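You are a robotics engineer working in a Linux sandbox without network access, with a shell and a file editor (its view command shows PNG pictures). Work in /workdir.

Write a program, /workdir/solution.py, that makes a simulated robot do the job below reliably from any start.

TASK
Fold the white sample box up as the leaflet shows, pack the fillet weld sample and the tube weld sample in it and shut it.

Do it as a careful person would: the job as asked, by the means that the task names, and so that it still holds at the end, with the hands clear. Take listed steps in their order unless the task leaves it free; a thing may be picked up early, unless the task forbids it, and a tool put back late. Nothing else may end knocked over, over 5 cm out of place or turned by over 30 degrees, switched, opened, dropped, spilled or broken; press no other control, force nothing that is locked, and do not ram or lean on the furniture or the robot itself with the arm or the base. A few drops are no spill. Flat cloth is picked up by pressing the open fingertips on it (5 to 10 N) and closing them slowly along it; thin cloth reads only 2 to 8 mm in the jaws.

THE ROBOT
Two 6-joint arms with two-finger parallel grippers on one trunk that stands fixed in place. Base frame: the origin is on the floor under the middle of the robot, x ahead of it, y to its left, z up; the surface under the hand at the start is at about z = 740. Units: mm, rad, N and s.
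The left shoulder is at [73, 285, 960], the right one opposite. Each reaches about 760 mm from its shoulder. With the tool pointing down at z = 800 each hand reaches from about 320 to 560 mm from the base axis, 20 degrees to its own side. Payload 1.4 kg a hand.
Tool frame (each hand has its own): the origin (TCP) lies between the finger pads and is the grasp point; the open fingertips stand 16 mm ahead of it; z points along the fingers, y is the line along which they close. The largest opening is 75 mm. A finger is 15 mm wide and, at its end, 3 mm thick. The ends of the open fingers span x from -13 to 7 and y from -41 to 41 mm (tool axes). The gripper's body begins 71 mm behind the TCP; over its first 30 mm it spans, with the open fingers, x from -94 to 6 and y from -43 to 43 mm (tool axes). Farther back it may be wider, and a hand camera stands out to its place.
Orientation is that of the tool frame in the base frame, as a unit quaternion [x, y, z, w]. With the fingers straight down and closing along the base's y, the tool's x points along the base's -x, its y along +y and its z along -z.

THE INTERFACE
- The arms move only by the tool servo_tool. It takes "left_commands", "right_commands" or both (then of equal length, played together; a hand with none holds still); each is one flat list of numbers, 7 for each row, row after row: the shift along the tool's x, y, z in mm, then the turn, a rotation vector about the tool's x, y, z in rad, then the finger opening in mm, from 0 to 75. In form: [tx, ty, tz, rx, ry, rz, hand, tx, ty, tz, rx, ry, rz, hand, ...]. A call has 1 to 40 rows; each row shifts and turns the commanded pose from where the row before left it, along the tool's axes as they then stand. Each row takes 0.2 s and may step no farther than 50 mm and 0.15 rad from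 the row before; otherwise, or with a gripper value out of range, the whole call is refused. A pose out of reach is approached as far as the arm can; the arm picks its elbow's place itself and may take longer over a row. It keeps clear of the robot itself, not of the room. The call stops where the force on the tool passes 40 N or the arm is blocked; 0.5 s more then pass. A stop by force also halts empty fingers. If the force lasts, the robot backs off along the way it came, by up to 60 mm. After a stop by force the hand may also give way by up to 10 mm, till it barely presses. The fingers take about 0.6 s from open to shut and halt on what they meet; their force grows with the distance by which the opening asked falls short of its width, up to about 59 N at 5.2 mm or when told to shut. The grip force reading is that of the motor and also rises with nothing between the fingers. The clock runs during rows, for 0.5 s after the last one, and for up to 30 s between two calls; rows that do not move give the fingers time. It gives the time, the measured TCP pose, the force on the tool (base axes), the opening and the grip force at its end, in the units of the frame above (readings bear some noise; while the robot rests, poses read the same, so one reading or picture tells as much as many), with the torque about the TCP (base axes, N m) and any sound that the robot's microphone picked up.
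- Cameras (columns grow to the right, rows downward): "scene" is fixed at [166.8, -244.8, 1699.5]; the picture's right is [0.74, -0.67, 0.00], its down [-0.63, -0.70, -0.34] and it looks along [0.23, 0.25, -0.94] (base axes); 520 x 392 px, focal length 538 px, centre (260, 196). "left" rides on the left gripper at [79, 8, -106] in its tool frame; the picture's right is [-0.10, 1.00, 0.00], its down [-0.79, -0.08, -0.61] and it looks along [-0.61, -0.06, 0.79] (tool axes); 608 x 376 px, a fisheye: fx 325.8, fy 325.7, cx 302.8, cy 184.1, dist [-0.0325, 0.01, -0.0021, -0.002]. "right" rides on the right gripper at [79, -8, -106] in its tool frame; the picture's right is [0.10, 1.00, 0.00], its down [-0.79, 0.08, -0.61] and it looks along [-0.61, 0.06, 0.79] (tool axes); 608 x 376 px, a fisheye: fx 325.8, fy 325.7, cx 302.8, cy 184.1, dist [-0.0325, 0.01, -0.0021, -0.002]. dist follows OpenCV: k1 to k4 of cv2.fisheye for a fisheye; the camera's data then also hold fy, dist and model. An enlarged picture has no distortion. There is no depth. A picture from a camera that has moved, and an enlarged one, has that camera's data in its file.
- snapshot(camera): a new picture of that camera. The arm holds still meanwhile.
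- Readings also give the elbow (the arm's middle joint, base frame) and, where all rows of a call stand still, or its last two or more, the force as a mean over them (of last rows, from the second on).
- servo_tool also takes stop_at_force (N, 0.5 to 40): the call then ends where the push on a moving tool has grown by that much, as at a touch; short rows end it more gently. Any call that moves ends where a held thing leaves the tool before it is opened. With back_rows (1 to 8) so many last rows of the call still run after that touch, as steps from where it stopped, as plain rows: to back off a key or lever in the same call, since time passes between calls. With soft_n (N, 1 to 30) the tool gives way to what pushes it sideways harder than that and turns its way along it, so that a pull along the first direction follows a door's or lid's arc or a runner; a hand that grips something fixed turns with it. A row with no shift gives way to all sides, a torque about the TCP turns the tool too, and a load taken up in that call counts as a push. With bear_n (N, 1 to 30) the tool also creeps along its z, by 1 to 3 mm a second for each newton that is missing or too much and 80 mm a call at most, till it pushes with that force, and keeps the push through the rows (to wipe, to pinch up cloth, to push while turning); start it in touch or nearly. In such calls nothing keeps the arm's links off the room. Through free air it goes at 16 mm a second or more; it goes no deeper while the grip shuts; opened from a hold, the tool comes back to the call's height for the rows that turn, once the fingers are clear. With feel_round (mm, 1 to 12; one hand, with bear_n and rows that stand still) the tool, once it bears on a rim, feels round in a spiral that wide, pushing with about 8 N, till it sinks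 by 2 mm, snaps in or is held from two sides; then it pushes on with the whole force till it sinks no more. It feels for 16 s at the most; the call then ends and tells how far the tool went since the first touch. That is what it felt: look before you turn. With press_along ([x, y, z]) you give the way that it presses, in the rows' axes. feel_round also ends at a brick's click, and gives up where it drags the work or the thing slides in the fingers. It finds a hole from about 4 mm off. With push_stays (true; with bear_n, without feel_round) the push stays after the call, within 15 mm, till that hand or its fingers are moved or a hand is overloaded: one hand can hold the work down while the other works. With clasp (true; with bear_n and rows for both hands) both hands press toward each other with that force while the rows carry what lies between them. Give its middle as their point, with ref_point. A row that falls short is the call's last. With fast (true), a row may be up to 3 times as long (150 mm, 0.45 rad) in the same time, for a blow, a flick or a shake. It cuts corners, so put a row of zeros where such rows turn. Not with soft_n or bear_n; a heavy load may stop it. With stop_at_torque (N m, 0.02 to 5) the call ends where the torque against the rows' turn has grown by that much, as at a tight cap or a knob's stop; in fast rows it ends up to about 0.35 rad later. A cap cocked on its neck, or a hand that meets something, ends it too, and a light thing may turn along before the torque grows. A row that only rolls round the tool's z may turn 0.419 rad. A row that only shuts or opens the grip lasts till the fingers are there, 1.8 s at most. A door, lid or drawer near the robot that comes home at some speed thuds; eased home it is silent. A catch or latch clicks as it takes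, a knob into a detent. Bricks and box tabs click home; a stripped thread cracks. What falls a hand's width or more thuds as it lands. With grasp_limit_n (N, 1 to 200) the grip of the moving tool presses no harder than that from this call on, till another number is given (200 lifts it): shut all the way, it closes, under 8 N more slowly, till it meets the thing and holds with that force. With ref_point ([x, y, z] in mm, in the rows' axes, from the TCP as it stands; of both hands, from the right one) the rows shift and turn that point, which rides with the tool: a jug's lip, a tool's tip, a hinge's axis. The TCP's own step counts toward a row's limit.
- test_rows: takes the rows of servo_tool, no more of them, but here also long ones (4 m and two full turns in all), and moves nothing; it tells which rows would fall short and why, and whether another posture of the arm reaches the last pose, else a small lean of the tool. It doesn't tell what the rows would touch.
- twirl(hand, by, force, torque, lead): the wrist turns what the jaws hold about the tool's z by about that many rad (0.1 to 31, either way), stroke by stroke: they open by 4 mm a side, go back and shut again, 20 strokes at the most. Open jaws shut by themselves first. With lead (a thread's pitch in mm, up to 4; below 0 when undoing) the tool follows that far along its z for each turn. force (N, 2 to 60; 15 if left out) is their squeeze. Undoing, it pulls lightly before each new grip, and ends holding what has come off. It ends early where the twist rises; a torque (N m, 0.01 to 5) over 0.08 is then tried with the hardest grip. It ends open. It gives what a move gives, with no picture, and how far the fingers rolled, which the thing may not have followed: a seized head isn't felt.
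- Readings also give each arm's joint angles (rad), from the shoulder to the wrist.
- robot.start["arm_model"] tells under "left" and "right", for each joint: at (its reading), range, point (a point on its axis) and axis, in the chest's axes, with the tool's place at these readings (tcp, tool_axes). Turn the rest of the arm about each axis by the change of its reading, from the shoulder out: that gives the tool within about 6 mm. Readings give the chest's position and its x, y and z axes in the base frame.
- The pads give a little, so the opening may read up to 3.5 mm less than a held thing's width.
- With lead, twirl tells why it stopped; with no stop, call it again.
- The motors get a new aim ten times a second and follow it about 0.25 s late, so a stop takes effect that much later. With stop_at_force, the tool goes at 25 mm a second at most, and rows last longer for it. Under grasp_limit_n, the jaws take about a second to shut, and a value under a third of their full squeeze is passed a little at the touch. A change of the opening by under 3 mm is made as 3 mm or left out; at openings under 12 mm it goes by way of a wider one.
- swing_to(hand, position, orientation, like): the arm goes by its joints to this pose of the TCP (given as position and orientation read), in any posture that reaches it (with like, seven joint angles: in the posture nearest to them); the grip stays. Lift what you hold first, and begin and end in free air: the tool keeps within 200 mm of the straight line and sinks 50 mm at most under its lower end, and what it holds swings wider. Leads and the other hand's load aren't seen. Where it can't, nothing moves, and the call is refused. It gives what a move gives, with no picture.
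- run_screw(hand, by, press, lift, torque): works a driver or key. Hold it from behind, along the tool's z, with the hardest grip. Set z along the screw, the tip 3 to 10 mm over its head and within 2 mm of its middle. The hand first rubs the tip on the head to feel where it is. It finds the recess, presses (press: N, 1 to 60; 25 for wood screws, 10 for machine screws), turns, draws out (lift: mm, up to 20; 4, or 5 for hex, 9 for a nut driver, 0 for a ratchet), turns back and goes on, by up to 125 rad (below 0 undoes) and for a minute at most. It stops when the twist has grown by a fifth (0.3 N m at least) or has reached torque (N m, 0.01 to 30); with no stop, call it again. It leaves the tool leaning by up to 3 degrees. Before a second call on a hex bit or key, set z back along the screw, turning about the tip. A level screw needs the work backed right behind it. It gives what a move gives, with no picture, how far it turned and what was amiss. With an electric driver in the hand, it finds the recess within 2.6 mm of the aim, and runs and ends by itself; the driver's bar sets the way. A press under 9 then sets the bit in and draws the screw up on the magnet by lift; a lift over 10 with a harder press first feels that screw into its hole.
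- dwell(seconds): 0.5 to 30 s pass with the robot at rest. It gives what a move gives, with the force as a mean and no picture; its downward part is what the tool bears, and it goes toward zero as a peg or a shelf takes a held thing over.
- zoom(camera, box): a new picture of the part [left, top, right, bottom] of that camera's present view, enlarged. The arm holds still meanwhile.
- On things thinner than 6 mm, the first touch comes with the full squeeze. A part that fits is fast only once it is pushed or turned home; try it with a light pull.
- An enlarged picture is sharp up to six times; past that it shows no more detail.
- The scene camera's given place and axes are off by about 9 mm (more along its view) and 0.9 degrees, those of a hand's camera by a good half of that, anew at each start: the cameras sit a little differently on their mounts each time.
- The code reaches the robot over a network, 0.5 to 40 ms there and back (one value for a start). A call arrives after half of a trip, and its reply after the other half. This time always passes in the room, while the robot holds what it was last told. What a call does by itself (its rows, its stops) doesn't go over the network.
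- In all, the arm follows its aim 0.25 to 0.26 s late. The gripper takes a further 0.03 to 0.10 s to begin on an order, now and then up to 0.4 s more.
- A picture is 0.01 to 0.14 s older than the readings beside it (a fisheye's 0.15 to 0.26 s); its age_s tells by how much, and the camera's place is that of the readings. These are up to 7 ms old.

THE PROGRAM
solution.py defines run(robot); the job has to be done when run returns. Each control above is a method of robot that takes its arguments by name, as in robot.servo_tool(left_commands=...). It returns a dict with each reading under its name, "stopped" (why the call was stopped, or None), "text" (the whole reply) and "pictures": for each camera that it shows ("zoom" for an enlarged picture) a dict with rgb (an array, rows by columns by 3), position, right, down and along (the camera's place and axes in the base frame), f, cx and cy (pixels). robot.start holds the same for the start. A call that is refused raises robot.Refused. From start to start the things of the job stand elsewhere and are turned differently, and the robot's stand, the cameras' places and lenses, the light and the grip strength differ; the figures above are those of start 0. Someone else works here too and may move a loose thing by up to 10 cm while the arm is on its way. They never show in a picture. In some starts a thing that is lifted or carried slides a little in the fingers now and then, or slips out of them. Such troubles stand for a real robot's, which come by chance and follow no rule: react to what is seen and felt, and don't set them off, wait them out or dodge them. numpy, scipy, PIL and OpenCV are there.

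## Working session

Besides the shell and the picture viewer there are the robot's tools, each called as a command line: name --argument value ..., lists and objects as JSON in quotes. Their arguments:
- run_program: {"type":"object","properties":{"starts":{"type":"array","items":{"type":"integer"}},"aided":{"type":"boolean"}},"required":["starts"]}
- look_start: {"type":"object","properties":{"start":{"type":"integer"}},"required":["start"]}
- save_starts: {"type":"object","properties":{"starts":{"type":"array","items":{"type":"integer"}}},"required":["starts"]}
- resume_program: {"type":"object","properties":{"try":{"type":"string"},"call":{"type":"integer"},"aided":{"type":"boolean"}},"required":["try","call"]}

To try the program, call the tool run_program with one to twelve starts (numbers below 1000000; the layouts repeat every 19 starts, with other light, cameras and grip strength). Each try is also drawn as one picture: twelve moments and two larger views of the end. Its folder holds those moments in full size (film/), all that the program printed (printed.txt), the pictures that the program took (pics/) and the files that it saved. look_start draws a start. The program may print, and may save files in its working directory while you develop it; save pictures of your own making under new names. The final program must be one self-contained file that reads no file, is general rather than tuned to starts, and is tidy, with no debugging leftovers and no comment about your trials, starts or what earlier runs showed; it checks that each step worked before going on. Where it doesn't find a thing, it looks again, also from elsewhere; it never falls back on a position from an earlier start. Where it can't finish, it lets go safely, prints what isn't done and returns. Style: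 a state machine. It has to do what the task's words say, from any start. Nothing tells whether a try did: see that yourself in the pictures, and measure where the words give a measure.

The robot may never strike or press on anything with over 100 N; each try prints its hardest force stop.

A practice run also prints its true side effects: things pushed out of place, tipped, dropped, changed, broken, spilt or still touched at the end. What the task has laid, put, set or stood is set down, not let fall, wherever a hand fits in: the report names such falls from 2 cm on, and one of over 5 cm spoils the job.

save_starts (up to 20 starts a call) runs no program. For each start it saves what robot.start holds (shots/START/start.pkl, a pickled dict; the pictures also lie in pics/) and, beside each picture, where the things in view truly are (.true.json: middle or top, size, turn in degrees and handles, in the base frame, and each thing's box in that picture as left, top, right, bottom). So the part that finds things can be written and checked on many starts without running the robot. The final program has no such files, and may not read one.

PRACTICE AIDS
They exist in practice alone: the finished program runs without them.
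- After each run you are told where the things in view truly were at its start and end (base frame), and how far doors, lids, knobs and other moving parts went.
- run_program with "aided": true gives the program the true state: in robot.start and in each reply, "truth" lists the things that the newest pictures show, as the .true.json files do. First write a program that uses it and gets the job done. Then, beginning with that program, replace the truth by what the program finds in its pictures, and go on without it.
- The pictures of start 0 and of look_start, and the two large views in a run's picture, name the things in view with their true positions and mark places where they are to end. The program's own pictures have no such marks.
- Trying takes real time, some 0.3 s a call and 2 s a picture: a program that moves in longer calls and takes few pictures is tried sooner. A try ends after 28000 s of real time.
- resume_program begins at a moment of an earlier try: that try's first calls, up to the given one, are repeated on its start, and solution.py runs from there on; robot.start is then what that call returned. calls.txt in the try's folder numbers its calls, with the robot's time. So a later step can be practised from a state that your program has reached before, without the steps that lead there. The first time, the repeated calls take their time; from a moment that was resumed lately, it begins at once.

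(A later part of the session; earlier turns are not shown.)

```bash
cd /workdir; cat src/f_plan.py src/g_crew.py
```

```text
# Balls (x, y, z, radius) round one finger and round the gripper in the tool frame, and round the wrist at its knuckle.
FINGER_BALLS = np.array([(7, -9, 4, 5), (-4, 9, -3, 10), (0, 20, -58, 8), (-36, 16, -46, 9), (-58, 28, -78, 7)], float)
GRIPPER_BALLS = np.array([(x, s * y, z, r) for x, y, z, r in ((-15, 43, -94, 11), (-51, 33, -101, 8), (-98, 30, -74, 11))
                          for s in (1, -1)] + [(-44, 0, -152, 30), (-54, 11, -159, 35), (88, 3, -129, 13), (40, 0, -116, 11)], float)
WRIST_BALLS = np.array([(73, 0, 0, 36), (53, 0, -43, 30), (8, 0, -64, 50)], float)
FOREARM_STOPS = np.array([0.2, 0.4, 0.6, 0.8, 1.0])
RADII = np.concatenate([FINGER_BALLS[:, 3], FINGER_BALLS[:, 3], GRIPPER_BALLS[:, 3], WRIST_BALLS[:, 3], [26, 26, 26, 30, 40]])
PAST_FINGERS = slice(2 * len(FINGER_BALLS), None)
PLATFORM = np.array([[-100.0, -450.0, 823.0], [164.0, 450.0, 865.0]])
LENS = np.array([82.0, 0.0, -116.0])
AMPLE, TRUNK_MARGIN = 25.0, 12.0


def arm_balls(hand, q, opening):
    T, points, axes = arm_at(hand, q)
    shift = np.asarray(opening)[..., None, None] * [0, 0.5, 0] + np.zeros(q.shape[:-1] + (1, 3))
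    local = np.concatenate([(FINGER_BALLS[:, :3] + shift) * [1, s, 1] for s in (1, -1)]
                           + [GRIPPER_BALLS[:, :3] * [1, SIDE[hand], 1] + 0 * shift], -2)
    elbow, wrist, knuckle = (points[..., k, None, :] for k in (2, 3, 4))
    ahead = -SIDE[hand] * axes[..., 4, None, :]
    return np.concatenate([local @ np.swapaxes(T[..., :3, :3], -1, -2) + T[..., None, :3, 3],
                           knuckle - WRIST_BALLS[:, :1] * ahead + WRIST_BALLS[:, 2:3] * (knuckle - wrist) / WRIST,
                           wrist + FOREARM_STOPS[:, None] * (elbow - wrist)], -2)


def outside(excess):
    """The distance from a box, given how far a point lies beyond each pair of its faces."""
    return np.linalg.norm(np.maximum(excess, 0), axis=-1) + np.minimum(excess.max(-1), 0)


def trunk_gap(balls):
    platform = outside(np.maximum(PLATFORM[0] - balls, balls - PLATFORM[1]))
    post = outside(np.stack([np.hypot(balls[..., 0] - ROOT[0], np.abs(balls[..., 1]) - ROOT[1]) - 57,
                             np.maximum(balls[..., 2] - 1023, 880 - balls[..., 2])], -1))
    return (np.minimum(platform, post) - RADII).min(-1)


def arms_gap(one, other):
    """The least gap between one arm along its whole way and each pose of the other."""
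    a = one.reshape(-1, 3)
    square = dot(a, a) + dot(other, other)[..., None] - 2 * other @ a.T
    gaps = np.sqrt(np.maximum(square, 0)) - np.tile(RADII, len(a) // len(RADII))
    return (gaps.min(-1) - RADII).min(-1) + 6


def gripper_gap(points, opening):
    """How far points in the tool frame are from the fingers, the gripper's body and its camera."""
    x, y, z = np.moveaxis(points, -1, 0)
    across = np.abs(y) - opening / 2
    back, thick = np.interp(z, (-62, -8, 16), (-75, -24, -13)), np.interp(z, (-62, -8, 16), (33, 9, 3.5))
    finger = np.maximum.reduce([x - 7, 0.8 * (back - x), -across, 0.93 * (across - thick), z - 16, -62 - z])
    body = np.maximum.reduce([x - 7, -94 - x, np.abs(y) - np.maximum(45, opening / 2 + 36), z + 62, -200 - z])
    return np.minimum.reduce([finger, body, np.linalg.norm(points - LENS, axis=-1) - 24])


def panel_points(outline, spacing=9.0):
    low, high = outline.min(0), outline.max(0)
    grid = np.stack(np.meshgrid(*(np.linspace(a, b, 2 + int((b - a) / spacing)) for a, b in zip(low, high))), -1).reshape(-1, 2)
    flat = np.vstack([grid[depth_inside(outline, grid) > -0.1], outline])
    return np.column_stack([flat, np.zeros(len(flat))])


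PANEL_POINTS = dict(zip(NAMES, map(panel_points, OUTLINES)))


def card_points(angles, but=()):
    """Points on the panels that stand up from the table, in the box frame."""
    points = np.vstack([apply(T, PANEL_POINTS[name]) for name, T in panel_poses(angles).items() if name not in but])
    return points[points[:, 2] > 6]


def arm_room(world, hand, T):
    """A quick measure of the room that an arm has at poses, by its reach, its joints' ends and the trunk."""
    q, stretch = world.joints(hand, T)
    room = np.minimum.reduce([4 * stretch, np.degrees(q[:, 2] - FOREARM_BEND) - 5, spare_turn(q)])
    near = (room > 0) & (T[:, 0, 3] < 360)
    room[near] = np.minimum(room[near], trunk_gap(arm_balls(hand, q[near], 30.0)) - TRUNK_MARGIN)
    return room


class Poses:
    """Poses of one hand in the base frame, with how much room the arm has at each."""

    def __init__(self, world, hand, T, opening, push, point=TIP):
        self.hand, self.T, self.opening = hand, T, opening + np.zeros(len(T))
        self.q, stretch = world.joints(hand, T)
        asked = loaded(hand, self.q, push + np.zeros((len(T), 3)), point)
        self.read, self.asked = arm_balls(hand, self.q, self.opening), arm_balls(hand, asked, self.opening)
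        self.true = arm_balls(hand, joints_for(hand, T)[0], self.opening)
        bend = np.minimum(self.q[:, 2], asked[:, 2]) - FOREARM_BEND
        self.room = np.minimum.reduce([4 * stretch, np.degrees(bend) - 5, spare_turn(self.q), spare_turn(asked) + 4,
                                       np.minimum(trunk_gap(self.read), trunk_gap(self.asked)) - TRUNK_MARGIN,
                                       (self.true[:, :, 2] - RADII - TABLE)[:, PAST_FINGERS].min(1)])

    def pick(self, index):
        part = copy.copy(self)
        for name, value in vars(self).items():
            setattr(part, name, value if name == 'hand' else value[index])
        return part

    def gap_to(self, points, ease=0.0):
        """The room left to these points of the base frame; ease is added for light things that are meant to be near."""
        if not len(points):
            return np.full(len(self.T), AMPLE)
        local = (points - self.T[:, None, :3, 3]) @ self.T[:, :3, :3]
        arm, radii = self.true[:, -10:], RADII[-10:]
        square = dot(points, points) + dot(arm, arm)[..., None] - 2 * arm @ points.T
        gap = np.minimum(gripper_gap(local, self.opening[:, None]).min(1), (np.sqrt(np.abs(square.min(-1))) - radii).min(1))
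        return gap + ease

    def gap_from(self, other):
        """The room between each of these poses and all of the other hand's."""
        return np.minimum(arms_gap(other.asked, self.asked) - 6, arms_gap(other.true, self.true) - 14)


def tightness(room):
    """What little room costs; none at all rules a pose out."""
    return np.where(room > 0, np.maximum(AMPLE - room, 0) ** 2 / AMPLE, np.inf)


OTHER = {'left': 'right', 'right': 'left'}
STANDBY = {h: pose(aim(-UP, [0, 1, 0]), [290, 330 * SIDE[h], 950]) for h in HANDS}
HOLD_FORCE, DRAG_FORCE, TABLE_GRIP = 23.0, 8.0, 0.42
EASY, DRAG_COST = 20.0, 5.0
BETWEEN_ARMS = np.array([380.0, 0.0])
PLACES = np.array([(x, y, math.radians(yaw)) for x in range(300, 501, 25) for y in range(-175, 246, 35) for yaw in range(-45, 46, 15)])
DRAG_SPOTS = [(0, 0, 0), (30, 40, 0.5), (-30, 40, 0.5), (30, -40, 0.5), (-30, -40, 0.5)]
FINGER_END = np.array([(x, y, z) for z, back, thick in ((16, -13, 3.2), (-8, -24, 9), (-24, -39, 16)) for x in (back, 7) for y in (0, thick)], float)


def finger_at(place, R, opening=0.0, finger=0):
    """The tool pose that puts the end of one finger's pad (finger 1 or -1, or 0 for between them) at a place."""
    return pose(R, place - R @ (TIP + [0, finger * opening / 2, -0.5]))


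def against(place, normal, R, opening, finger, gap=0.0):
    """The tool pose at which a finger (0: both, shut), its end as high as a place, stands a gap off a steep plane there."""
    T = finger_at(place, R, opening, finger)
    hull = np.vstack([(FINGER_END + [0, opening / 2, 0]) * [1, s, 1] for s in ((finger,) if finger else (1, -1))])
    away = normal * [1, 1, 0] / (1 - normal[2] ** 2)
    return pose(p=away * (gap - dot(apply(T, hull) - place, normal).min())) @ T


def holding_turns():
    """Orientations for a shut hand that presses down, and what each costs."""
    turns, costs = [], []
    for lean in (0, 18, 32, 45):
        for toward in np.arange(0, 360, 30) if lean else (0,):
            for roll in np.radians(np.arange(0, 360, 30)):
                turns.append(about(level(math.radians(toward)), lean) @ aim(-UP, level(roll)))
                costs.append((lean / 22) ** 2)
    return np.array(turns), np.array(costs)


HOLD_TURNS, HOLD_COSTS = holding_turns()


def raised(hand, T, height):
    """A pose lifted to a height over the table, and drawn toward the arm's root as far as its reach demands."""
    T = pose(p=(0, 0, max(0, TABLE + height - T[2, 3]))) @ T
    home = unit((ROOT * [1, SIDE[hand], 1] - T[:3, 3]) * [1, 1, 0])
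    for _ in range(4):
        T = pose(p=home * max(0, 20 - joints_for(hand, T)[1])) @ T
    return T


def remoteness(places, place):
    """How far the box's ends move between places, roughly."""
    return np.linalg.norm((places - place) * [1, 1, 170], axis=-1)


def detours(hand, start, goal):
    """Poses to pass through between two others, the plainest first."""
    yield []
    pairs = [[raised(hand, T, height) for T in (start, goal)] for height in (130, 190, 260)]
    yield from pairs
    yield from ([a, STANDBY[hand], b] for a, b in pairs)
    ends = joints_for(hand, np.array([start, goal, STANDBY[hand]]))[0]
    dice = np.random.default_rng(0)
    for k in range(60):
        q = dice.dirichlet([1, 1, 0.7]) @ ends + dice.normal(0, [0.2, 0.15, 0.15, 0.25, 0.25, 0.5])
        middle = raised(hand, arm_at(hand, np.clip(q, JOINT_LOW + 0.3, JOINT_HIGH - 0.3))[0], 110)
        yield [pairs[0][0]] * (k % 2) + [middle] + [pairs[0][1]] * (k // 2 % 2)


class Stroke:
    """One way of doing a move: a hand, its stops in the box frame from above the work to clear of it, and a cost."""

    def __init__(self, hand, ways, cost, check=None):
        self.hand, self.ways, self.cost, self.check = hand, ways, cost, check


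class Job:
    """Strokes that would each do a move, spots (x, y, cost) to hold the box at, the panels touched and angles passed."""

    def __init__(self, strokes, spots, worked, sweep=()):
        self.strokes, self.spots, self.worked, self.sweep = strokes, spots, worked, sweep
        work = np.mean([stroke.ways[len(stroke.ways) // 2].T[:2, 3] for stroke in strokes], 0)
        self.place = np.array([*(BETWEEN_ARMS - (work + np.mean(spots, 0)[:2]) / 2), 0.0]) if spots else None


class Hold:
    """A shut hand that presses the card on the table; T is its true pose in the box frame."""

    def __init__(self, hand, T):
        self.hand, self.T, self.anchor = hand, T, None


class Crew:
    """Both hands at work on the box: one holds it down while the other makes strokes."""

    def __init__(self, world):
        self.world, self.rig = world, world.rig
        self.hold = None

    def poses(self, hand, ways):
        B = self.world.box
        return Poses(self.world, hand, B @ np.array([w.T for w in ways]), np.array([w.opening for w in ways], float),
                     np.array([w.push for w in ways]) @ B[:3, :3].T, np.array([w.point for w in ways]))

    def readings(self, hand, ways):
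        B = self.world.box
        return [Way(self.world.reading_for(hand, B @ w.T), w.opening, B[:3, :3] @ w.push, w.pace, w.point) for w in ways]

    def card(self, but=(), **changes):
        return apply(self.world.box, card_points({**self.world.angles, **changes}, but))

    def holds(self, hand, spots, card, height=CARD + 1):
        """The ways to hold at these spots that are free of everything but the other hand: box poses, Poses, costs."""
        T = np.zeros((len(spots), len(HOLD_TURNS), 4, 4))
        T[..., :3, :3], T[..., 3, 3] = HOLD_TURNS, 1
        T[..., :3, 3] = np.array([(x, y, height) for x, y, _ in spots])[:, None] - HOLD_TURNS @ TIP
        T, cost = T.reshape(-1, 4, 4), (np.array([spot[2] for spot in spots])[:, None] + HOLD_COSTS).ravel() + 6
        if self.hold and self.hold.hand == hand:
            near = [c for x, y, c in spots if np.linalg.norm(apply(self.hold.T, TIP)[:2] - (x, y)) < 5]
            if near:
                T, cost = np.concatenate([T, [self.hold.T]]), np.append(cost, near[0])
        poses = Poses(self.world, hand, self.world.box @ T, 0.0, -HOLD_FORCE * UP)
        keep = np.argsort(cost + tightness(poses.room))[:min(700, np.sum(poses.room > 0))]
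        poses = poses.pick(keep)
        poses.room = np.minimum.reduce([poses.room, poses.gap_to(card, 4), poses.gap_to(self.world.clutter)])
        free = poses.room > 0
        return T[keep][free], poses.pick(free), cost[keep][free]

    def choose(self, job):
        """The cost of the roomiest stroke for a job, the stroke, and a hold to go with it."""
        strokes, spots, worked, sweep = job.strokes, job.spots, job.worked, job.sweep
        card = self.card(worked)
        swept = np.vstack([self.card()] + [self.card([n for n in NAMES if n not in worked], **angles) for angles in sweep])
        ranked = []
        for stroke in strokes:
            poses = self.poses(stroke.hand, stroke.ways)
            room = poses.room.min()
            if room > 0:
                room = min(room, poses.gap_to(card, 8).min(), poses.gap_to(self.world.clutter).min())
            if room > 0:
                ranked.append((stroke.cost + tightness(room), room, stroke, poses))
        best, holds = (np.inf, None, None), {}
        for own, room, stroke, poses in sorted(ranked, key=lambda entry: entry[0])[:14]:
            if own >= best[0]:
                break
            if not spots:
                return own, stroke, None
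            hand = OTHER[stroke.hand]
            if hand not in holds:
                holds[hand] = self.holds(hand, spots, swept)
            T, held, cost = holds[hand]
            if len(T):
                total = own + cost + tightness(np.minimum(held.room, held.gap_from(poses)))
                if total.min() < best[0]:
                    best = (total.min(), stroke, Hold(hand, T[total.argmin()]))
        return best

    def better_place(self, job, to_beat):
        """The place (x, y, turn) for the box that makes most room for a job, or None if none beats a cost."""
        world, home = self.world, self.world.belief.x[BOX].copy()
        places = PLACES if self.standing_walls() else PLACES[PLACES[:, 2] == 0] + [0, 0, home[2]]
        places = places[world.free_for(places)]
        boxes, own = np.array([box_pose(place) for place in places]).reshape(-1, 1, 4, 4), np.full(len(places), np.inf)
        for stroke in job.strokes:
            T = boxes @ np.array([w.T for w in stroke.ways[::3]])
            own = np.minimum(own, stroke.cost + tightness(arm_room(world, stroke.hand, T.reshape(-1, 4, 4)).reshape(T.shape[:2]).min(1)))
        effort = DRAG_COST + remoteness(places, home) / 40
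        hope = own + effort + (remoteness(places, job.place) / 15 if job.spots else 0)
        best, tried = (to_beat, None), np.array([home])
        for k in np.argsort(hope):
            if len(tried) > 16:
                break
            if own[k] + effort[k] + 6 * bool(job.spots) < best[0] and remoteness(tried, places[k]).min() > 40:
                tried = np.vstack([tried, places[k]])
                world.belief.x[BOX] = places[k]
                best = min(best, (self.choose(job)[0] + effort[k], places[k]), key=lambda entry: entry[0])
        world.belief.x[BOX] = home
        return best[1]

    def standing_walls(self):
        return [name for name in ('side+', 'side-', 'front') if self.world.angles[name] > 70]

    def shunt(self, place):
        """Slides and turns the box over the table by a standing wall."""
        world, home, best = self.world, self.world.belief.x[BOX].copy(), (np.inf, None, None)
        self.release()
        boxes = np.array([box_pose(x) for x in np.linspace(home, place, 2 + int(remoteness(place, home) / 25))])
        frames = panel_poses(world.angles)
        for wall, hand, finger, along, (slant, cost) in itertools.product(self.standing_walls(), HANDS, (1, -1), (0, 30, -30),
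                                                                          both_ways((14, 0.5), (28, 2.0))):
            point, axis = (np.array([*v, 0.0]) for v in PANELS[wall][1:3])
            out = cross(UP, axis)
            T = frames[wall] @ finger_at(point + 38 * out + along * axis + 3.3 * (wall == 'front') * UP, about(UP, slant) @ aim(-out, finger * UP))
            poses = Poses(world, hand, np.concatenate([boxes @ T, boxes[[0, -1]] @ pose(p=45 * UP) @ T]), 36.0, NO_PUSH)
            room = poses.room.min()
            if room > 0:
                room = min(room, poses.pick([0]).gap_to(self.card([wall] + ['top', 'inner', 'front ear+', 'front ear-'] * (wall == 'front')), 8)[0],
                           poses.gap_to(world.clutter).min())
            best = min(best, (cost + abs(along) / 60 + tightness(room), hand, T), key=lambda entry: entry[0])
        _, hand, T = best
        if hand is None:
            if remoteness(place, home) < 50:
                raise Trouble('no hand can move the box')
            return self.shunt((home + place) / 2)
        above = pose(p=45 * UP) @ T
        self.withdraw(OTHER[hand])
        self.travel(hand, world.box @ above, 36.0)
        world.look(hand)
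        self.perform(hand, [Way(T, 36.0, pace=12), Way(T, 0.0, pace=6)], rest=3)
        held = inv(world.tool(hand)) @ world.box
        self.rig.move(hand, *[Way(world.reading_for(hand, B @ inv(held)), 0.0, -UP, 14) for B in boxes[1:]], rest=2)
        B = world.tool(hand) @ held
        world.belief.x[BOX] = B[0, 3], B[1, 3], math.atan2(B[1, 0], B[0, 0])
        world.nudged(4.0, 2.0)
        self.perform(hand, [Way(T, 36.0, pace=6), Way(above, 36.0, pace=14)])
        world.look(hand)

    def drag(self, place):
        """Slides the flat blank over the table under one hand's fingertips."""
        world, best = self.world, (np.inf, None)
        shift = (place - world.belief.x[BOX]) * [1, 1, 0]
        self.release()
        for hand in HANDS:
            T, poses, cost = self.holds(hand, DRAG_SPOTS, self.card())
            for part in (0.5, 1.0):
                later = Poses(world, hand, pose(p=part * shift) @ poses.T, 0.0, -DRAG_FORCE * UP + TABLE_GRIP * DRAG_FORCE * unit(shift))
                poses.room = np.minimum.reduce([poses.room, later.room, later.gap_to(world.clutter)])
            total = cost + tightness(poses.room)
            if len(T) and total.min() < best[0]:
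                best = (total.min(), Hold(hand, T[total.argmin()]))
        hold = best[1]
        if hold is None:
            if np.linalg.norm(shift) < 50:
                raise Trouble('no hand can slide the box')
            return self.drag(place - shift / 2)
        self.take_hold(hold, DRAG_FORCE)
        hand, start = hold.hand, world.tool(hold.hand)[:3, 3]
        way = world.reading_for(hand, pose(p=shift) @ world.tool(hand))
        pull = DRAG_FORCE * (TABLE_GRIP * unit(shift) - UP)
        self.rig.move(hand, Way(hold.anchor, 0.0, pull), Way(way, 0.0, pull, 12), rest=2)
        lack = np.clip(self.rig.miss(hand) @ unit(shift), 0, 30)
        self.rig.move(hand, Way(way, 0.0, pull + 0.12 * lack * unit(shift)), rest=3)
        hold.anchor = self.rig.at[hand].copy()
        world.belief.x[:2] += (world.tool(hand)[:3, 3] - start)[:2]
        world.nudged(4.0, 2.0)
        self.let_go()
        world.look(hand)

    def release(self):
        if self.hold:
            self.withdraw(OTHER[self.hold.hand])
            self.let_go()

    def standing(self, hand):
        return Poses(self.world, hand, self.world.tool(hand, self.rig.goal[hand])[None], self.rig.opening[hand], self.rig.push[hand])

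    def route(self, hand, goal, opening):
        """The roomiest of a few ways through free air to a true pose: its room and its rows."""
        start, other = self.world.tool(hand, self.rig.goal[hand]), self.standing(OTHER[hand])
        card, best = self.card(), (-np.inf, None)
        for via in detours(hand, start, goal):
            stops, stretch = joints_for(hand, np.array([start] + via + [goal]))
            if stretch[1:].min() < 0:
                continue
            q = []
            for a, b in zip(stops, stops[1:]):
                T = arm_at(hand, np.linspace(a, b, 9))[0]
                shift = np.linalg.norm(np.diff(T[:, :3, 3], axis=0), axis=1).max()
                turn = np.linalg.norm(rotvec(np.swapaxes(T[:-1, :3, :3], 1, 2) @ T[1:, :3, :3]), axis=1).max()
                q += list(np.linspace(a, b, 1 + math.ceil(8 * max(shift / 36, turn / 0.12, 1e-3)))[1:])
            poses = Poses(self.world, hand, arm_at(hand, np.array(q))[0], max(opening, self.rig.opening[hand]), NO_PUSH)
            room = np.minimum.reduce([poses.room, poses.gap_to(card), poses.gap_to(self.world.clutter), poses.gap_from(other) + 6,
                                      poses.true[:, :, 2].min(1) - TABLE])
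            spare = (room - np.minimum(min(room[0], room[-1]) - 1, 18)).min()
            if spare > best[0] and room.min() > 0:
                best = (spare, [Way(T, opening) for T in arm_at(hand, poses.q)[0]])
            if best[0] >= 0:
                break
        return best

    def travel(self, hand, goal, opening):
        spare, rows = self.route(hand, goal, opening)
        if spare < 0 and not self.hold and goal is not STANDBY[hand]:
            self.withdraw(OTHER[hand])
            spare, rows = self.route(hand, goal, opening)
        if rows is None:
            raise Trouble(f'no free way for the {hand} hand')
        stop = self.rig.play({hand: rows}, rest=2)
        if stop:
            raise Trouble(f'the {hand} hand was stopped on its way: {stop}')

    def withdraw(self, hand):
        if np.linalg.norm(self.world.tool(hand)[:3, 3] - STANDBY[hand][:3, 3]) > 25:
            self.travel(hand, STANDBY[hand], self.rig.opening[hand])

    def over(self, hold, height):
        return pose(p=(0, 0, height)) @ hold.T

    def take_hold(self, hold, force=HOLD_FORCE):
        hand = hold.hand
        self.withdraw(OTHER[hand])
        self.travel(hand, self.world.box @ self.over(hold, 70), 0.0)
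        self.world.look(hand)
        self.rig.move(hand, *self.readings(hand, [Way(self.over(hold, 8), 0.0, pace=20), Way(hold.T, 0.0, -3 * UP, 4)]))
        hold.anchor, self.hold = self.rig.at[hand].copy(), hold
        self.rig.move(hand, Way(hold.anchor, 0.0, -force * UP))
        self.world.nudged(2.0, 0.8)

    def let_go(self):
        if self.hold:
            hold, self.hold = self.hold, None
            self.rig.move(hold.hand, Way(hold.anchor, 0.0), *self.readings(hold.hand, [Way(self.over(hold, 8), 0.0, pace=4),
                                                                                       Way(self.over(hold, 70), 0.0, pace=20)]))
            self.world.nudged(2.0, 0.8)

    def prepare(self, job):
        """Chooses a stroke, has the box placed and held for it and brings the working hand to its first stop."""
        cost, stroke, hold = self.choose(job)
        for _ in range(4):
            place = self.better_place(job, cost) if cost > EASY else None
            if place is None:
                break
            self.shunt(place) if self.standing_walls() else self.drag(place)
            cost, stroke, hold = self.choose(job)
        if stroke is None:
            raise Trouble(f'no room to work on the {job.worked[0]}')
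        if not (hold and self.hold and hold.hand == self.hold.hand and np.array_equal(hold.T, self.hold.T)):
            self.release()
            if hold:
                self.take_hold(hold)
            else:
                self.withdraw(OTHER[stroke.hand])
        self.travel(stroke.hand, self.world.box @ stroke.ways[0].T, stroke.ways[0].opening)
        self.world.look(stroke.hand)
        return stroke

    def perform(self, hand, ways, **options):
        """Plays stops given in the box frame; the holding hand leans against the working one's push."""
        rows = self.rig.track(hand, self.readings(hand, ways))
        for _ in range(3):
            tracks = {hand: rows}
            if self.hold:
                tracks[self.hold.hand] = [Way(self.hold.anchor, 0.0, -HOLD_FORCE * UP - 0.7 * row.push * [1, 1, 0]) for row in rows]
            stop = self.rig.play(tracks, **options)
            if not stop:
                return
            if 'left the tool' not in stop and stop != 'out of reach':
                break
            at, width = self.rig.at[hand][:3, 3], self.rig.width[hand]
            rows = rows[np.argmin([np.linalg.norm(row.T[:3, 3] - at) + abs(row.opening - width) / 2 for row in rows]):]
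        raise Trouble(f'the {hand} hand was stopped at its work: {stop}')

    def guide(self, hand, ways, most=4.0):
        """Plays stops one by one, adding to each push what the last one lacked to keep the fingers on their way."""
        extra = np.zeros(3)
        for way in ways:
            push = way.push + extra * way.push.any()
            self.perform(hand, [Way(way.T, way.opening, push, way.pace)])
            lack = self.rig.felt(hand) @ self.world.box[:3, :3] - push
            extra = np.clip(push - way.push + 0.7 * lack, -most, most) * way.push.any()
            yield way
```

```bash
cd /workdir; cat src/h_strokes.py src/dev.py exp10.py; cat mk.sh last.sh
```

```text
CREASE_MOMENT, EAR_MOMENT = 200.0, 75.0  # N mm


def grips(out, leans=((0, 0.0),), slants=((0, 0.0),)):
    """Hands and orientations that close along out: hand, R, the finger on that side, cost.

    With a lean the fingertips lead against out; with a slant they lead sideways."""
    across = cross(out, UP)
    for hand in HANDS:
        for finger in (1, -1):
            for lean, lean_cost in leans:
                for slant, slant_cost in slants:
                    yield hand, about(across, -lean) @ about(out, slant) @ aim(-UP, finger * out), finger, lean_cost + slant_cost


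def both_ways(*pairs):
    return [(0, 0.0)] + [(s * value, cost) for value, cost in pairs for s in (1, -1)]


class Flap:
    """Panels that turn about a crease on the table; places are (along the crease, from the crease to the edge, cost)."""

    def __init__(self, crease, places, wedge=0.0):
        point, axis = PANELS[crease][1:3]
        self.crease, self.places, self.wedge = crease, places, wedge
        self.hinge, self.axis = np.array([*point, CARD / 2]), np.array([*axis, 0.0])
        self.out = cross(UP, self.axis)
        self.panels = [name for name in NAMES if moved_by(crease, name)]

    def turned(self, angle, outward, upward):
        return about(self.axis, angle) @ (outward * self.out + upward * UP)

    def place(self, along, angle, radius, above=0.0):
        return self.hinge + along * np.abs(self.axis) + self.turned(angle, radius, above)

    def sweep(self, top):
        return [{self.crease: angle} for angle in np.arange(top, 0, -25)]

    def lift_strokes(self, top, opening=32.0):
        """Gets one finger under the flat edge and takes the flap round to an angle.

        One corner of the pad lifts the cut edge a little by friction while the finger rocks, so that its other corner
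        stays low and can be turned in under the card."""
        strokes = []
        across = cross(self.out, UP)
        for (hand, upright, finger, _), rock, (along, length, cost) in itertools.product(grips(self.out), (1, -1), self.places):
            def way(angle, radius, above, push, pace, yaw=10, lean=10, slant=0):
                R = about(UP, -rock * yaw) @ about(across, -lean) @ about(self.out, -rock * slant) @ upright
                place = self.place(along, angle, radius, above - CARD / 2) - rock * 4 * R @ upright.T @ across
                return Way(finger_at(place, R, opening, finger), opening, push, pace)

            def flat(reach, height, inward=0.0, upward=0.0, pace=4.0, **turn):
                return way(0, length + reach, height, self.turned(0, -inward, upward), pace, **turn)

            first = CREASE_MOMENT / length * min(1.0, 7 / length / math.radians(12))
            ways = [flat(6, 45, slant=10), flat(6, 10, pace=15, slant=4), flat(5, 0, 0, -1), flat(0, 0, 2, -0.5), flat(-1, 0, 2.5, -1),
                    flat(-1, 0, 2.5, -2.5), flat(-2, 0, 4, -2), flat(-2, 4, 4.5, 0, slant=10), flat(-2, 8, 4.5, first, slant=21),
                    flat(-2, 8, 4.5, first, slant=21, yaw=-3)]
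            ways += self.carry(length, math.degrees(17 / length), top, lambda *stop: way(*stop, yaw=-2, lean=11, slant=21))
            strokes.append(Stroke(hand, ways, cost, check=11))
        return strokes

    def carry(self, length, start, top, way):
        """The stops that take the flap from one angle up to another with a finger behind it, and ease it back.

        The edge sticks to the pad at first, so the finger follows its arc till the flap is steep."""
        def stop(angle, strength, pace):
            radius, under = length - np.interp(angle, (65, 115), (2, 15)), np.interp(angle, (65, 115), (4, 0))
            turn, squeeze = CREASE_MOMENT / radius, CREASE_MOMENT / length * np.interp(angle, (15, 65), (1.0, 0))
            push = self.turned(angle, -squeeze, turn) + self.turned(170, 0, self.wedge * max(0, angle - 133))
            return way(angle, radius - under * math.sin(math.radians(angle)), -under * math.cos(math.radians(angle)), strength * push, pace)

        angles = np.union1d(np.arange(start, min(top, 127), 14), np.linspace(min(top, 133), top, 3))
        back = rest_after(top) - 16
        ways = [stop(a, 1.0, 5 if a < 50 else 8) for a in angles]
        ways += [stop(a, 0.6 * (a - back) / (top - back), 14) for a in np.linspace(top, back, 5)[1:]]
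        clear = way(back, length + 8, 0, NO_PUSH, 14)
        return ways + [clear, Way(pose(p=35 * UP) @ clear.T, clear.opening)]

    def nudge_job(self, start):
        """Shut fingers push the standing wall in from outside, so that it rests as upright as its crease lets it."""
        strokes = []
        for hand, R, cost, along in ((h, R, c, a) for h in HANDS for R, c in zip(HOLD_TURNS, HOLD_COSTS) if c < 1 for a in (0,)):
            def way(angle, gap, force=0.0, rise=0.0, pace=6.0):
                T = against(self.place(along, angle, 44, -CARD / 2), self.turned(angle, 0, -1), R, 0.0, 0, gap)
                return Way(pose(p=rise * UP) @ T, 0.0, -force * self.out, pace)

            ways = [way(start, 14, rise=45), way(start, 14, pace=14), way(91, 0, 1.5), way(91, 0, 3), way(91, 0, 3), way(85, 10),
                    way(85, 12, rise=45, pace=14)]
            strokes.append(Stroke(hand, ways, cost))
        return Job(strokes, [(x, y, 0.0) for x in (-30, 30) for y in (-40, 0, 40, 180)], self.panels)


def rest_after(angle):
    """Where a crease comes to rest after it was bent this far."""
    return max(0.57 * (angle - 12), angle - 63, 0.0)


class Ear:
    """An ear on a standing side wall, and finger poses about its crease."""

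    def __init__(self, end, side):
        self.name, self.wall = f'{end} ear{side}', 'side' + side
        self.out = np.array([1.0 if side == '+' else -1.0, 0.0, 0.0])
        self.along = np.array([0.0, 1.0 if end == 'back' else -1.0, 0.0])
        self.sign = dot(cross(self.out, self.along), UP)

    def job(self, wall, start, tops):
        spots = [(x, y, abs(y) / 120) for x in (-30, 30) for y in (-170, -50, 0, 50, 180)]
        return Job(self.turn_strokes(wall, start, tops), spots, [self.name], [{self.name: a} for a in (45, 90, 135)])

    def turn_strokes(self, wall, start, tops):
        """The fingers take the ear loosely between them and turn with it."""
        strokes = []
        for hand, finger, (slant, slant_cost), top in itertools.product(HANDS, (1, -1), both_ways((14, 0.5), (28, 2.0)), tops):
            def way(wall, angle, opening=7.0, strength=0.0, height=36.0, pace=8.0):
                T = panel_poses({self.wall: wall, self.name: angle})[self.name]
                place = (76.5 + height) * self.out + (78.2 + 44) * self.along
                R = about(UP, slant) @ aim(-self.out, finger * UP)
                return Way(T @ finger_at(place, R), opening, T[:3, 2] * strength * EAR_MOMENT / 44, pace)

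            back = rest_after(top)
            ways = [way(wall, start, 34, height=80), way(wall, start, 34, pace=12), way(87, start, pace=6)]
            ways += [way(88, a, strength=0.7) for a in np.linspace(start + 12, top, 2 + int((top - start) / 22))]
            ways += [way(88, a, strength=0.3, pace=12) for a in np.linspace(top, back, 4)[1:3]]
            ways += [way(87, back, pace=12), way(87, back, 24), way(87, back, 24, height=80, pace=14)]
            strokes.append(Stroke(hand, ways, slant_cost + (max(tops) - top) / 4))
        return strokes


EARS = [Ear(end, side) for end in ('back', 'front') for side in '+-']
SIDES = {s: Flap('side' + s, [(0, 58.5, 0.5), (28, 58.5, 0), (-28, 58.5, 0), (55, 58.5, 1), (-55, 58.5, 1)], 1.15) for s in '+-'}
FRONT = Flap('front', [(0, 120.5, 0), (10, 120.5, 0.5), (-10, 120.5, 0.5), (42, 123.0, 30), (-42, 123.0, 30)])
WINGS = {s: Flap('wing' + s, [(233, 50.3, 0), (214, 50.3, 0.5), (252, 50.3, 0.5)]) for s in '+-'}
TUCK = Flap('flap', [(0, 48.5, 0), (36, 48.5, 0.3), (-36, 48.5, 0.3)])


def roll_strokes(start, curl):
    """One finger takes the front wall up and its inner wall over the ears; the other backs the wall for the pinch."""
    strokes = []
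    out, inward = FRONT.out, -FRONT.out
    for (hand, R, finger, cost), along in itertools.product(
            grips(out, both_ways((10, 2.0)), both_ways((12, 0.5), (24, 2.0))), (0, 18, -18)):
        def way(y, z, opening, push=NO_PUSH, pace=8.0):
            return Way(finger_at(np.array([along, y, z]), R, opening, -finger), opening, push, pace)

        def bent(wall, inner, force, opening=66.0, off=0.0, rise=0.0, pace=6.0):
            crease = FRONT.place(0, wall, 58.3)
            edge = crease + FRONT.turned(inner, 62, 0) - [0, 7, 11]
            face = crease + FRONT.turned(inner, np.interp(inner, (105, 190, 250), (51, 48, 38)), -1.5 - np.interp(inner, (180, 270), (0, 6.7)))
            _, y, z = edge if inner < 105 else face - [0, 3 * (inner < 170), 0]
            return way(y - off, z + rise, opening or y + 84, [0, force[0], -force[1]], pace)

        ways = [bent(start, start + curl, (0, 0), 66, 12, 50), bent(start, start + curl, (0, 0), 66, 12, pace=14)]
        ways += [bent(a, a + curl + (a - start) / 4, (a / 55, 0)) for a in np.linspace(start, 85, 6)]
        ways += [bent(*stop) for stop in ((92, 115, (3, 1)), (92, 135, (2.5, 2.5)), (92, 155, (1.5, 3.3)), (92, 175, (0.3, 3.8)), (90, 192, (0, 4)),
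                                          (90, 205, (1, 4), 0), (90, 220, (2, 3.5), 0), (90, 235, (2.5, 3), 0), (90, 250, (2.5, 2), 0))
                 if stop[1] > 100 + curl]
        ways += [way(-73.5, 24, 8.0, 3 * inward, 3.0), way(-73.5, 24, 8.0, 5 * inward, 3.0), way(-73.5, 24, 8.0, NO_PUSH, 3.0)]
        ways += [way(-62, 24, 32.0), way(-62, 100, 32.0, pace=16)]
        strokes.append(Stroke(hand, ways, cost + abs(along) / 30))
    return strokes


import pickle
LOG = []
_f = open('log.txt', 'w')
np.set_printoptions(precision=1, suppress=True, linewidth=200)
X, Y = np.eye(3)[:2]
def log(*a):
    print(*a, file=_f, flush=True)
def truth(reply):
    return {t['name'].replace('white sample box ', ''): t for t in reply.get('truth', [])}
TN={'side+':'right side','side-':'left side','back ear+':'right back ear','back ear-':'left back ear','front ear+':'right front ear','front ear-':'left front ear','front':'front wall','top':'wall top','inner':'inner wall','back':'back wall','lid':'lid','wing+':'right lid wing','wing-':'left lid wing','flap':'lid flap'}
SHORT={'side+':'S+','side-':'S-','back ear+':'be+','back ear-':'be-','front ear+':'fe+','front ear-':'fe-','front':'F','top':'T','inner':'I','back':'B','lid':'L','wing+':'w+','wing-':'w-','flap':'fl'}
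def true_angles(reply):
    th = truth(reply)
    return {k: th[v]['now'] for k, v in TN.items() if v in th}
_last = {}
def angles(reply, full=False):
    b = truth(reply).get('white sample box', {}); A = true_angles(reply)
    if b: A['box'] = (*b['centre'], b['yaw'], b['tilt'])
    out = ' '.join('%s=%s' % (SHORT.get(k, k), '%.0f' % v if k != 'box' else ','.join('%d' % u for u in v)) for k, v in A.items()
                   if (v != _last.get(k) if k == 'box' else abs(v - (0 if full else _last.get(k, 0))) > 0.9))
    for k, v in A.items():
        if k == 'box' or abs(v - _last.get(k, 0)) > 0.9: _last[k] = v
    return out
def keep(w, cam, tag, pic=None):
    rig = w.rig
    p = rig.snap(cam) if pic is None else pic
    LOG.append(dict(tag=tag, cam=cam, pic=p, at=dict(rig.at), width=dict(rig.width), truth=truth(rig.reply), x=w.belief.x.copy(), P=w.belief.P.copy(), last_look=dict(w.last_look)))
    pickle.dump(LOG[-1], open('d%03d_%s.pkl' % (rig.robot.n, cam), 'wb'))
    return p
def zoom_at(rig, P, half=45):
    c = rig.__dict__.get('scene_data')
    d = np.asarray(P) - c['position']; u = c['cx'] + c['f'] * (d @ c['right']) / (d @ c['along']); v = c['cy'] + c['f'] * (d @ c['down']) / (d @ c['along'])
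    half = half * c['f'] / np.linalg.norm(d)
    u = np.clip(u, half, 520 - half); v = np.clip(v, half * .75, 392 - half * .75)
    return rig.zoom('scene', [u - half, v - half * .75, u + half, v + half * .75])
def seed(w, reply, sig=1.0):
    th = truth(reply); b = th['white sample box']
    for i, (v, s) in enumerate(zip((b['centre'][0], b['centre'][1], math.radians(b['yaw'])), (sig, sig, 0.01 * sig))): w.belief.loosen(i, s, v)
    for k, v in TN.items():
        if v in th: w.expect(k, th[v]['now'], 1.0)
def sync(w):
    for k, v in true_angles(w.rig.reply).items(): w.expect(k, v, 1.0)
def look(w, h, reaches=(20,) + SETTLE, tag=''):
    p = keep(w, h, tag); sync(w)
    v = w.view(h, p); before = w.tool(h)[:3, 3] if h != 'scene' else 0
    r = w.fit([v], w.belief, reaches=reaches)
    if r.share < 0.55 and 'white sample box' in truth(w.rig.reply):
        log('  RESEED, share %.2f' % r.share); seed(w, w.rig.reply, 2.0); r = w.fit([v], w.belief, reaches=reaches)
    if r.share > 0.4: w.belief = r
    b = truth(w.rig.reply).get('white sample box')
    log('  look', w.rig.robot.n, h, tag, 'share %.2f seen %d' % (r.share, r.seen.sum()), 'moved', (w.tool(h)[:3, 3] - before) if h != 'scene' else '',
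        'boxerr', w.belief.x[:3] * [1, 1, 57.3] - [*b['centre'][:2], b['yaw']] if b else '')
    return p
World.look = look
def lean(toward, deg, cam_dir):
    a, c = math.radians(toward), math.radians(cam_dir)
    R = aim([0, 0, -1], [math.sin(c), -math.cos(c), 0])
    return rot(np.array([math.sin(a), -math.cos(a), 0]) * math.radians(deg)) @ R
def calibrate(c):
    w, rig = c.world, c.rig
    rig.play({h: rig.track(h, [Way(STANDBY[h])]) for h in HANDS})
    rig.scene_data = {k: v for k, v in keep(w, 'scene', 'scene').items() if k != 'rgb'}
    for h in HANDS:
        s = SIDE[h]
        for i, (p, cd) in enumerate([((20, 0, 130), 180 - 40 * s), ((10, 60 * s, 50), 180 - 90 * s), ((-30, -20, 50), 180)]):
            c.travel(h, w.box @ finger_at(np.array(p, float), lean(0, 0, cd)), 75.0)
            pic = look(w, h, (40, 30, 20) + SETTLE)
            if i == 0: log('tips', w.see_fingertips(h, pic))
        c.withdraw(h)
class Rec:
    def __init__(self, robot, n=0):
        self.r, self.n, self.start, self.Refused = robot, n, robot.start, robot.Refused
    def __getattr__(self, name):
        f = getattr(self.r, name)
        def call(**k):
            out = f(**k); self.n += 1
            odd = [l for l in out['text'].split('\n') if not l.startswith(('time_s', 'left_', 'right_', 'chest', 'left joints allow', 'right joints allow', 'truth', 'picture', 'stops so far')) and l.strip()]
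            if name not in ('snapshot', 'zoom', 'test_rows') and (out.get('stopped') or odd): log('   !! call', self.n, name, out.get('stopped'), '::', ' | '.join(odd)[:400])
            return out
        return call
def ckpt(c, name, **extra):
    w, rig = c.world, c.rig
    d = dict(n=rig.robot.n, rig={k: v for k, v in rig.__dict__.items() if k not in ('robot', 'reply')}, hold=c.hold and vars(c.hold),
             w={k: (v.__dict__ if isinstance(v, Belief) else v) for k, v in w.__dict__.items() if k != 'rig'}, extra=extra)
    pickle.dump(d, open('ck_%s.pkl' % name, 'wb')); log('CKPT', name, 'call', rig.robot.n, angles(rig.reply, True))
def restore(robot, path):
    import glob
    run, name = path.split('/')
    d = pickle.load(open(glob.glob('/workdir/runs/%s*/ck_%s.pkl' % (run, name))[0], 'rb'))
    rig = Rig.__new__(Rig); rig.__dict__.update(d['rig']); rig.robot = Rec(robot, d['n']); rig.reply = robot.start
    w = World(rig); b = d['w'].pop('belief'); w.__dict__.update(d['w']); w.belief.__dict__.update(b)
    c = Crew(w)
    if d['hold']: c.hold = Hold(None, None); c.hold.__dict__.update(d['hold'])
    return c, w, rig
def begin(robot):
    rig = Rig(Rec(robot)); w = World(rig); seed(w, robot.start); c = Crew(w)
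    return c, w, rig
def tip(w, h, tag='', finger=0):
    rig = w.rig; R = w.box[:3, :3]
    log(tag, h[0], 'tip', apply(inv(w.box) @ w.tool(h), TIP + [0, finger * rig.width[h] / 2, -.5]), 'w %.0f' % rig.width[h], 'miss', (rig.miss(h) @ R).round().astype(int), 'felt', (rig.felt(h) @ R).round().astype(int), '|', angles(rig.reply))
def shot(w, P=(0, 0, 30), half=170):
    keep(w, 'scene', 'z', zoom_at(w.rig, apply(w.box, P), half))
def tell(c, s):
    T = s.ways[2].T; h = c.hold
    log('stroke %s z%s x%s' % (s.hand, (T[:3, 2] * 10).round().astype(int), (T[:3, 0] * 10).round().astype(int)), 'hold %s z%s felt %s' % (apply(h.T, TIP)[:2].round(), (h.T[:3, 2] * 10).round().astype(int), c.rig.felt(h.hand).round()) if h else '')
def stepwise(c, s, every=2, shots=(), first=1, last=None, P=(0, 0, 30)):
    tell(c, s); ways = s.ways[:last]
    for i in range(first, len(ways), every):
        c.perform(s.hand, ways[i:i + every]); tip(c.world, s.hand, ' %d' % min(i + every - 1, len(ways) - 1))
        if any(i <= k < i + every for k in shots): shot(c.world, P); keep(c.world, s.hand, 'mid')
    sync(c.world); c.world.nudged(4, 1.5)
def tipzoom(w, h, finger, half=24):
    cam = Camera(w.rig.snap(h)) if not hasattr(w, 'cam_' + h) else getattr(w, 'cam_' + h); setattr(w, 'cam_' + h, cam)
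    u, v = cam.pixels(apply(inv(w.true_mount(h, w.belief.x)), [6, finger * w.rig.width[h] / 2, 12]))
    w.rig.zoom(h, [u - half * 1.6, v - half, u + half * 1.6, v + half])
def guided(c, s, shots=(), first=1, last=None, P=(0, 0, 30), finger=0):
    tell(c, s)
    for i, way in enumerate(c.guide(s.hand, s.ways[first:last]), first):
        tip(c.world, s.hand, ' %d' % i, finger)
        if i in shots: keep(c.world, s.hand, 'mid')
    sync(c.world); c.world.nudged(4, 1.5)
def drag(c, hand, spot, roll, dx, dy, dyaw, N=10.0, opening=70.0, mu=0.3):
    w, rig = c.world, c.rig
    c.let_go(); c.withdraw(OTHER[hand])
    R = w.box[:3, :3].T @ lean(0, 0, roll)
    T0 = finger_at(np.array([*spot, CARD]), R)
    c.travel(hand, w.box @ pose(p=80 * UP) @ T0, opening); w.look(hand)
    d = w.box[:3, :3].T @ [dx, dy, 0]
    def D(s): return pose(about(UP, s * dyaw), s * d) @ T0
    f = mu * N * unit(d) if dx or dy else NO_PUSH
    c.perform(hand, [Way(pose(p=8 * UP) @ T0, opening, pace=20), Way(T0, opening, -3 * UP, 4), Way(T0, opening, -N * UP)]); tip(w, hand, 'down')
    for s in (0.5, 1):
        c.perform(hand, [Way(D(s), opening, -N * UP + f, 8)]); tip(w, hand, 'drag')
    c.perform(hand, [Way(D(1), opening, -N * UP), Way(D(1), opening), Way(pose(p=8 * UP) @ D(1), opening, pace=4), Way(pose(p=80 * UP) @ D(1), opening, pace=20)]); tip(w, hand, 'up')
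    B = w.box @ pose(about(UP, dyaw), d); w.belief.x[:3] = B[0, 3], B[1, 3], w.belief.x[2] + math.radians(dyaw); w.nudged(6, 3); w.look(hand)
def guard(f):
    def run(robot):
        try: f(robot)
        except Exception:
            import traceback; log(traceback.format_exc()[-500:])
    return run
def samples_clutter(w, reply):
    pts = []
    for n, t in truth(reply).items():
        if 'weld sample' in n: pts += [np.array(t['centre']) + [dx, dy, 10] for dx in (-30, 0, 30) for dy in (-30, 0, 30)]
    w.clutter = np.array(pts).reshape(-1, 3)
def ear(c, e, tops, every=4):
    w = c.world
    stepwise(c, c.prepare(e.job(w.angles[e.wall], w.angles[e.name], tops)), every)
_drag = Crew.drag
def _d(self, shift):
    log('DRAG', shift); _drag(self, shift); log('  ->', angles(self.rig.reply))
Crew.drag = _d
_shunt = Crew.shunt
def _s(self, place):
    log('SHUNT', place * [1, 1, 57.3]); _shunt(self, place); log('  ->', angles(self.rig.reply))
Crew.shunt = _s


def run(robot):
    c, w, rig = restore(robot, '050/end'); sync(w)
    c.perform('right', [Way(pose(p=(-30, 0, 60)) @ inv(w.box) @ w.tool('right'), 50, pace=10)]); seed(w, rig.reply, 2); w.look('right')
    for sg, f in WINGS.items():
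        k = 1 if sg == '+' else -1
        s = c.prepare(Job(f.lift_strokes(162), [(-k * x, y, (50 - x) / 30) for x in (20, 50) for y in (150, 190, 230, 280)], f.panels, f.sweep(162)))
        stepwise(c, s, 3); ckpt(c, 'wing' + sg)
    s = c.prepare(Job(TUCK.lift_strokes(162), [(x, y, (y - 150) / 40) for x in (-35, 0, 35) for y in (150, 175, 200)], TUCK.panels, TUCK.sweep(162)))
    stepwise(c, s, 3); ckpt(c, 'flap'); shot(w, (0, 150, 30), 220)
#!/bin/bash
cd /workdir; cat src/[a-y]_*.py src/dev.py "$@" > solution.py; echo "run = guard(run)" >> solution.py; python3 -c "import ast;ast.parse(open('solution.py').read())"
#!/bin/bash
# usage: last.sh [grep pattern for pics] [cols] [scale] [n last]
cd /workdir; R=$(ls -d runs/*|tail -1); cat $R/log.txt | cut -c1-${W:-260}; tail -5 $R/printed.txt
[ -n "$1" ] && python3 mont.py tmp/a.png ${2:-3} ${3:-0.85} $(ls $R/pics/*.png | grep -E "$1" | tail -${4:-9})
```

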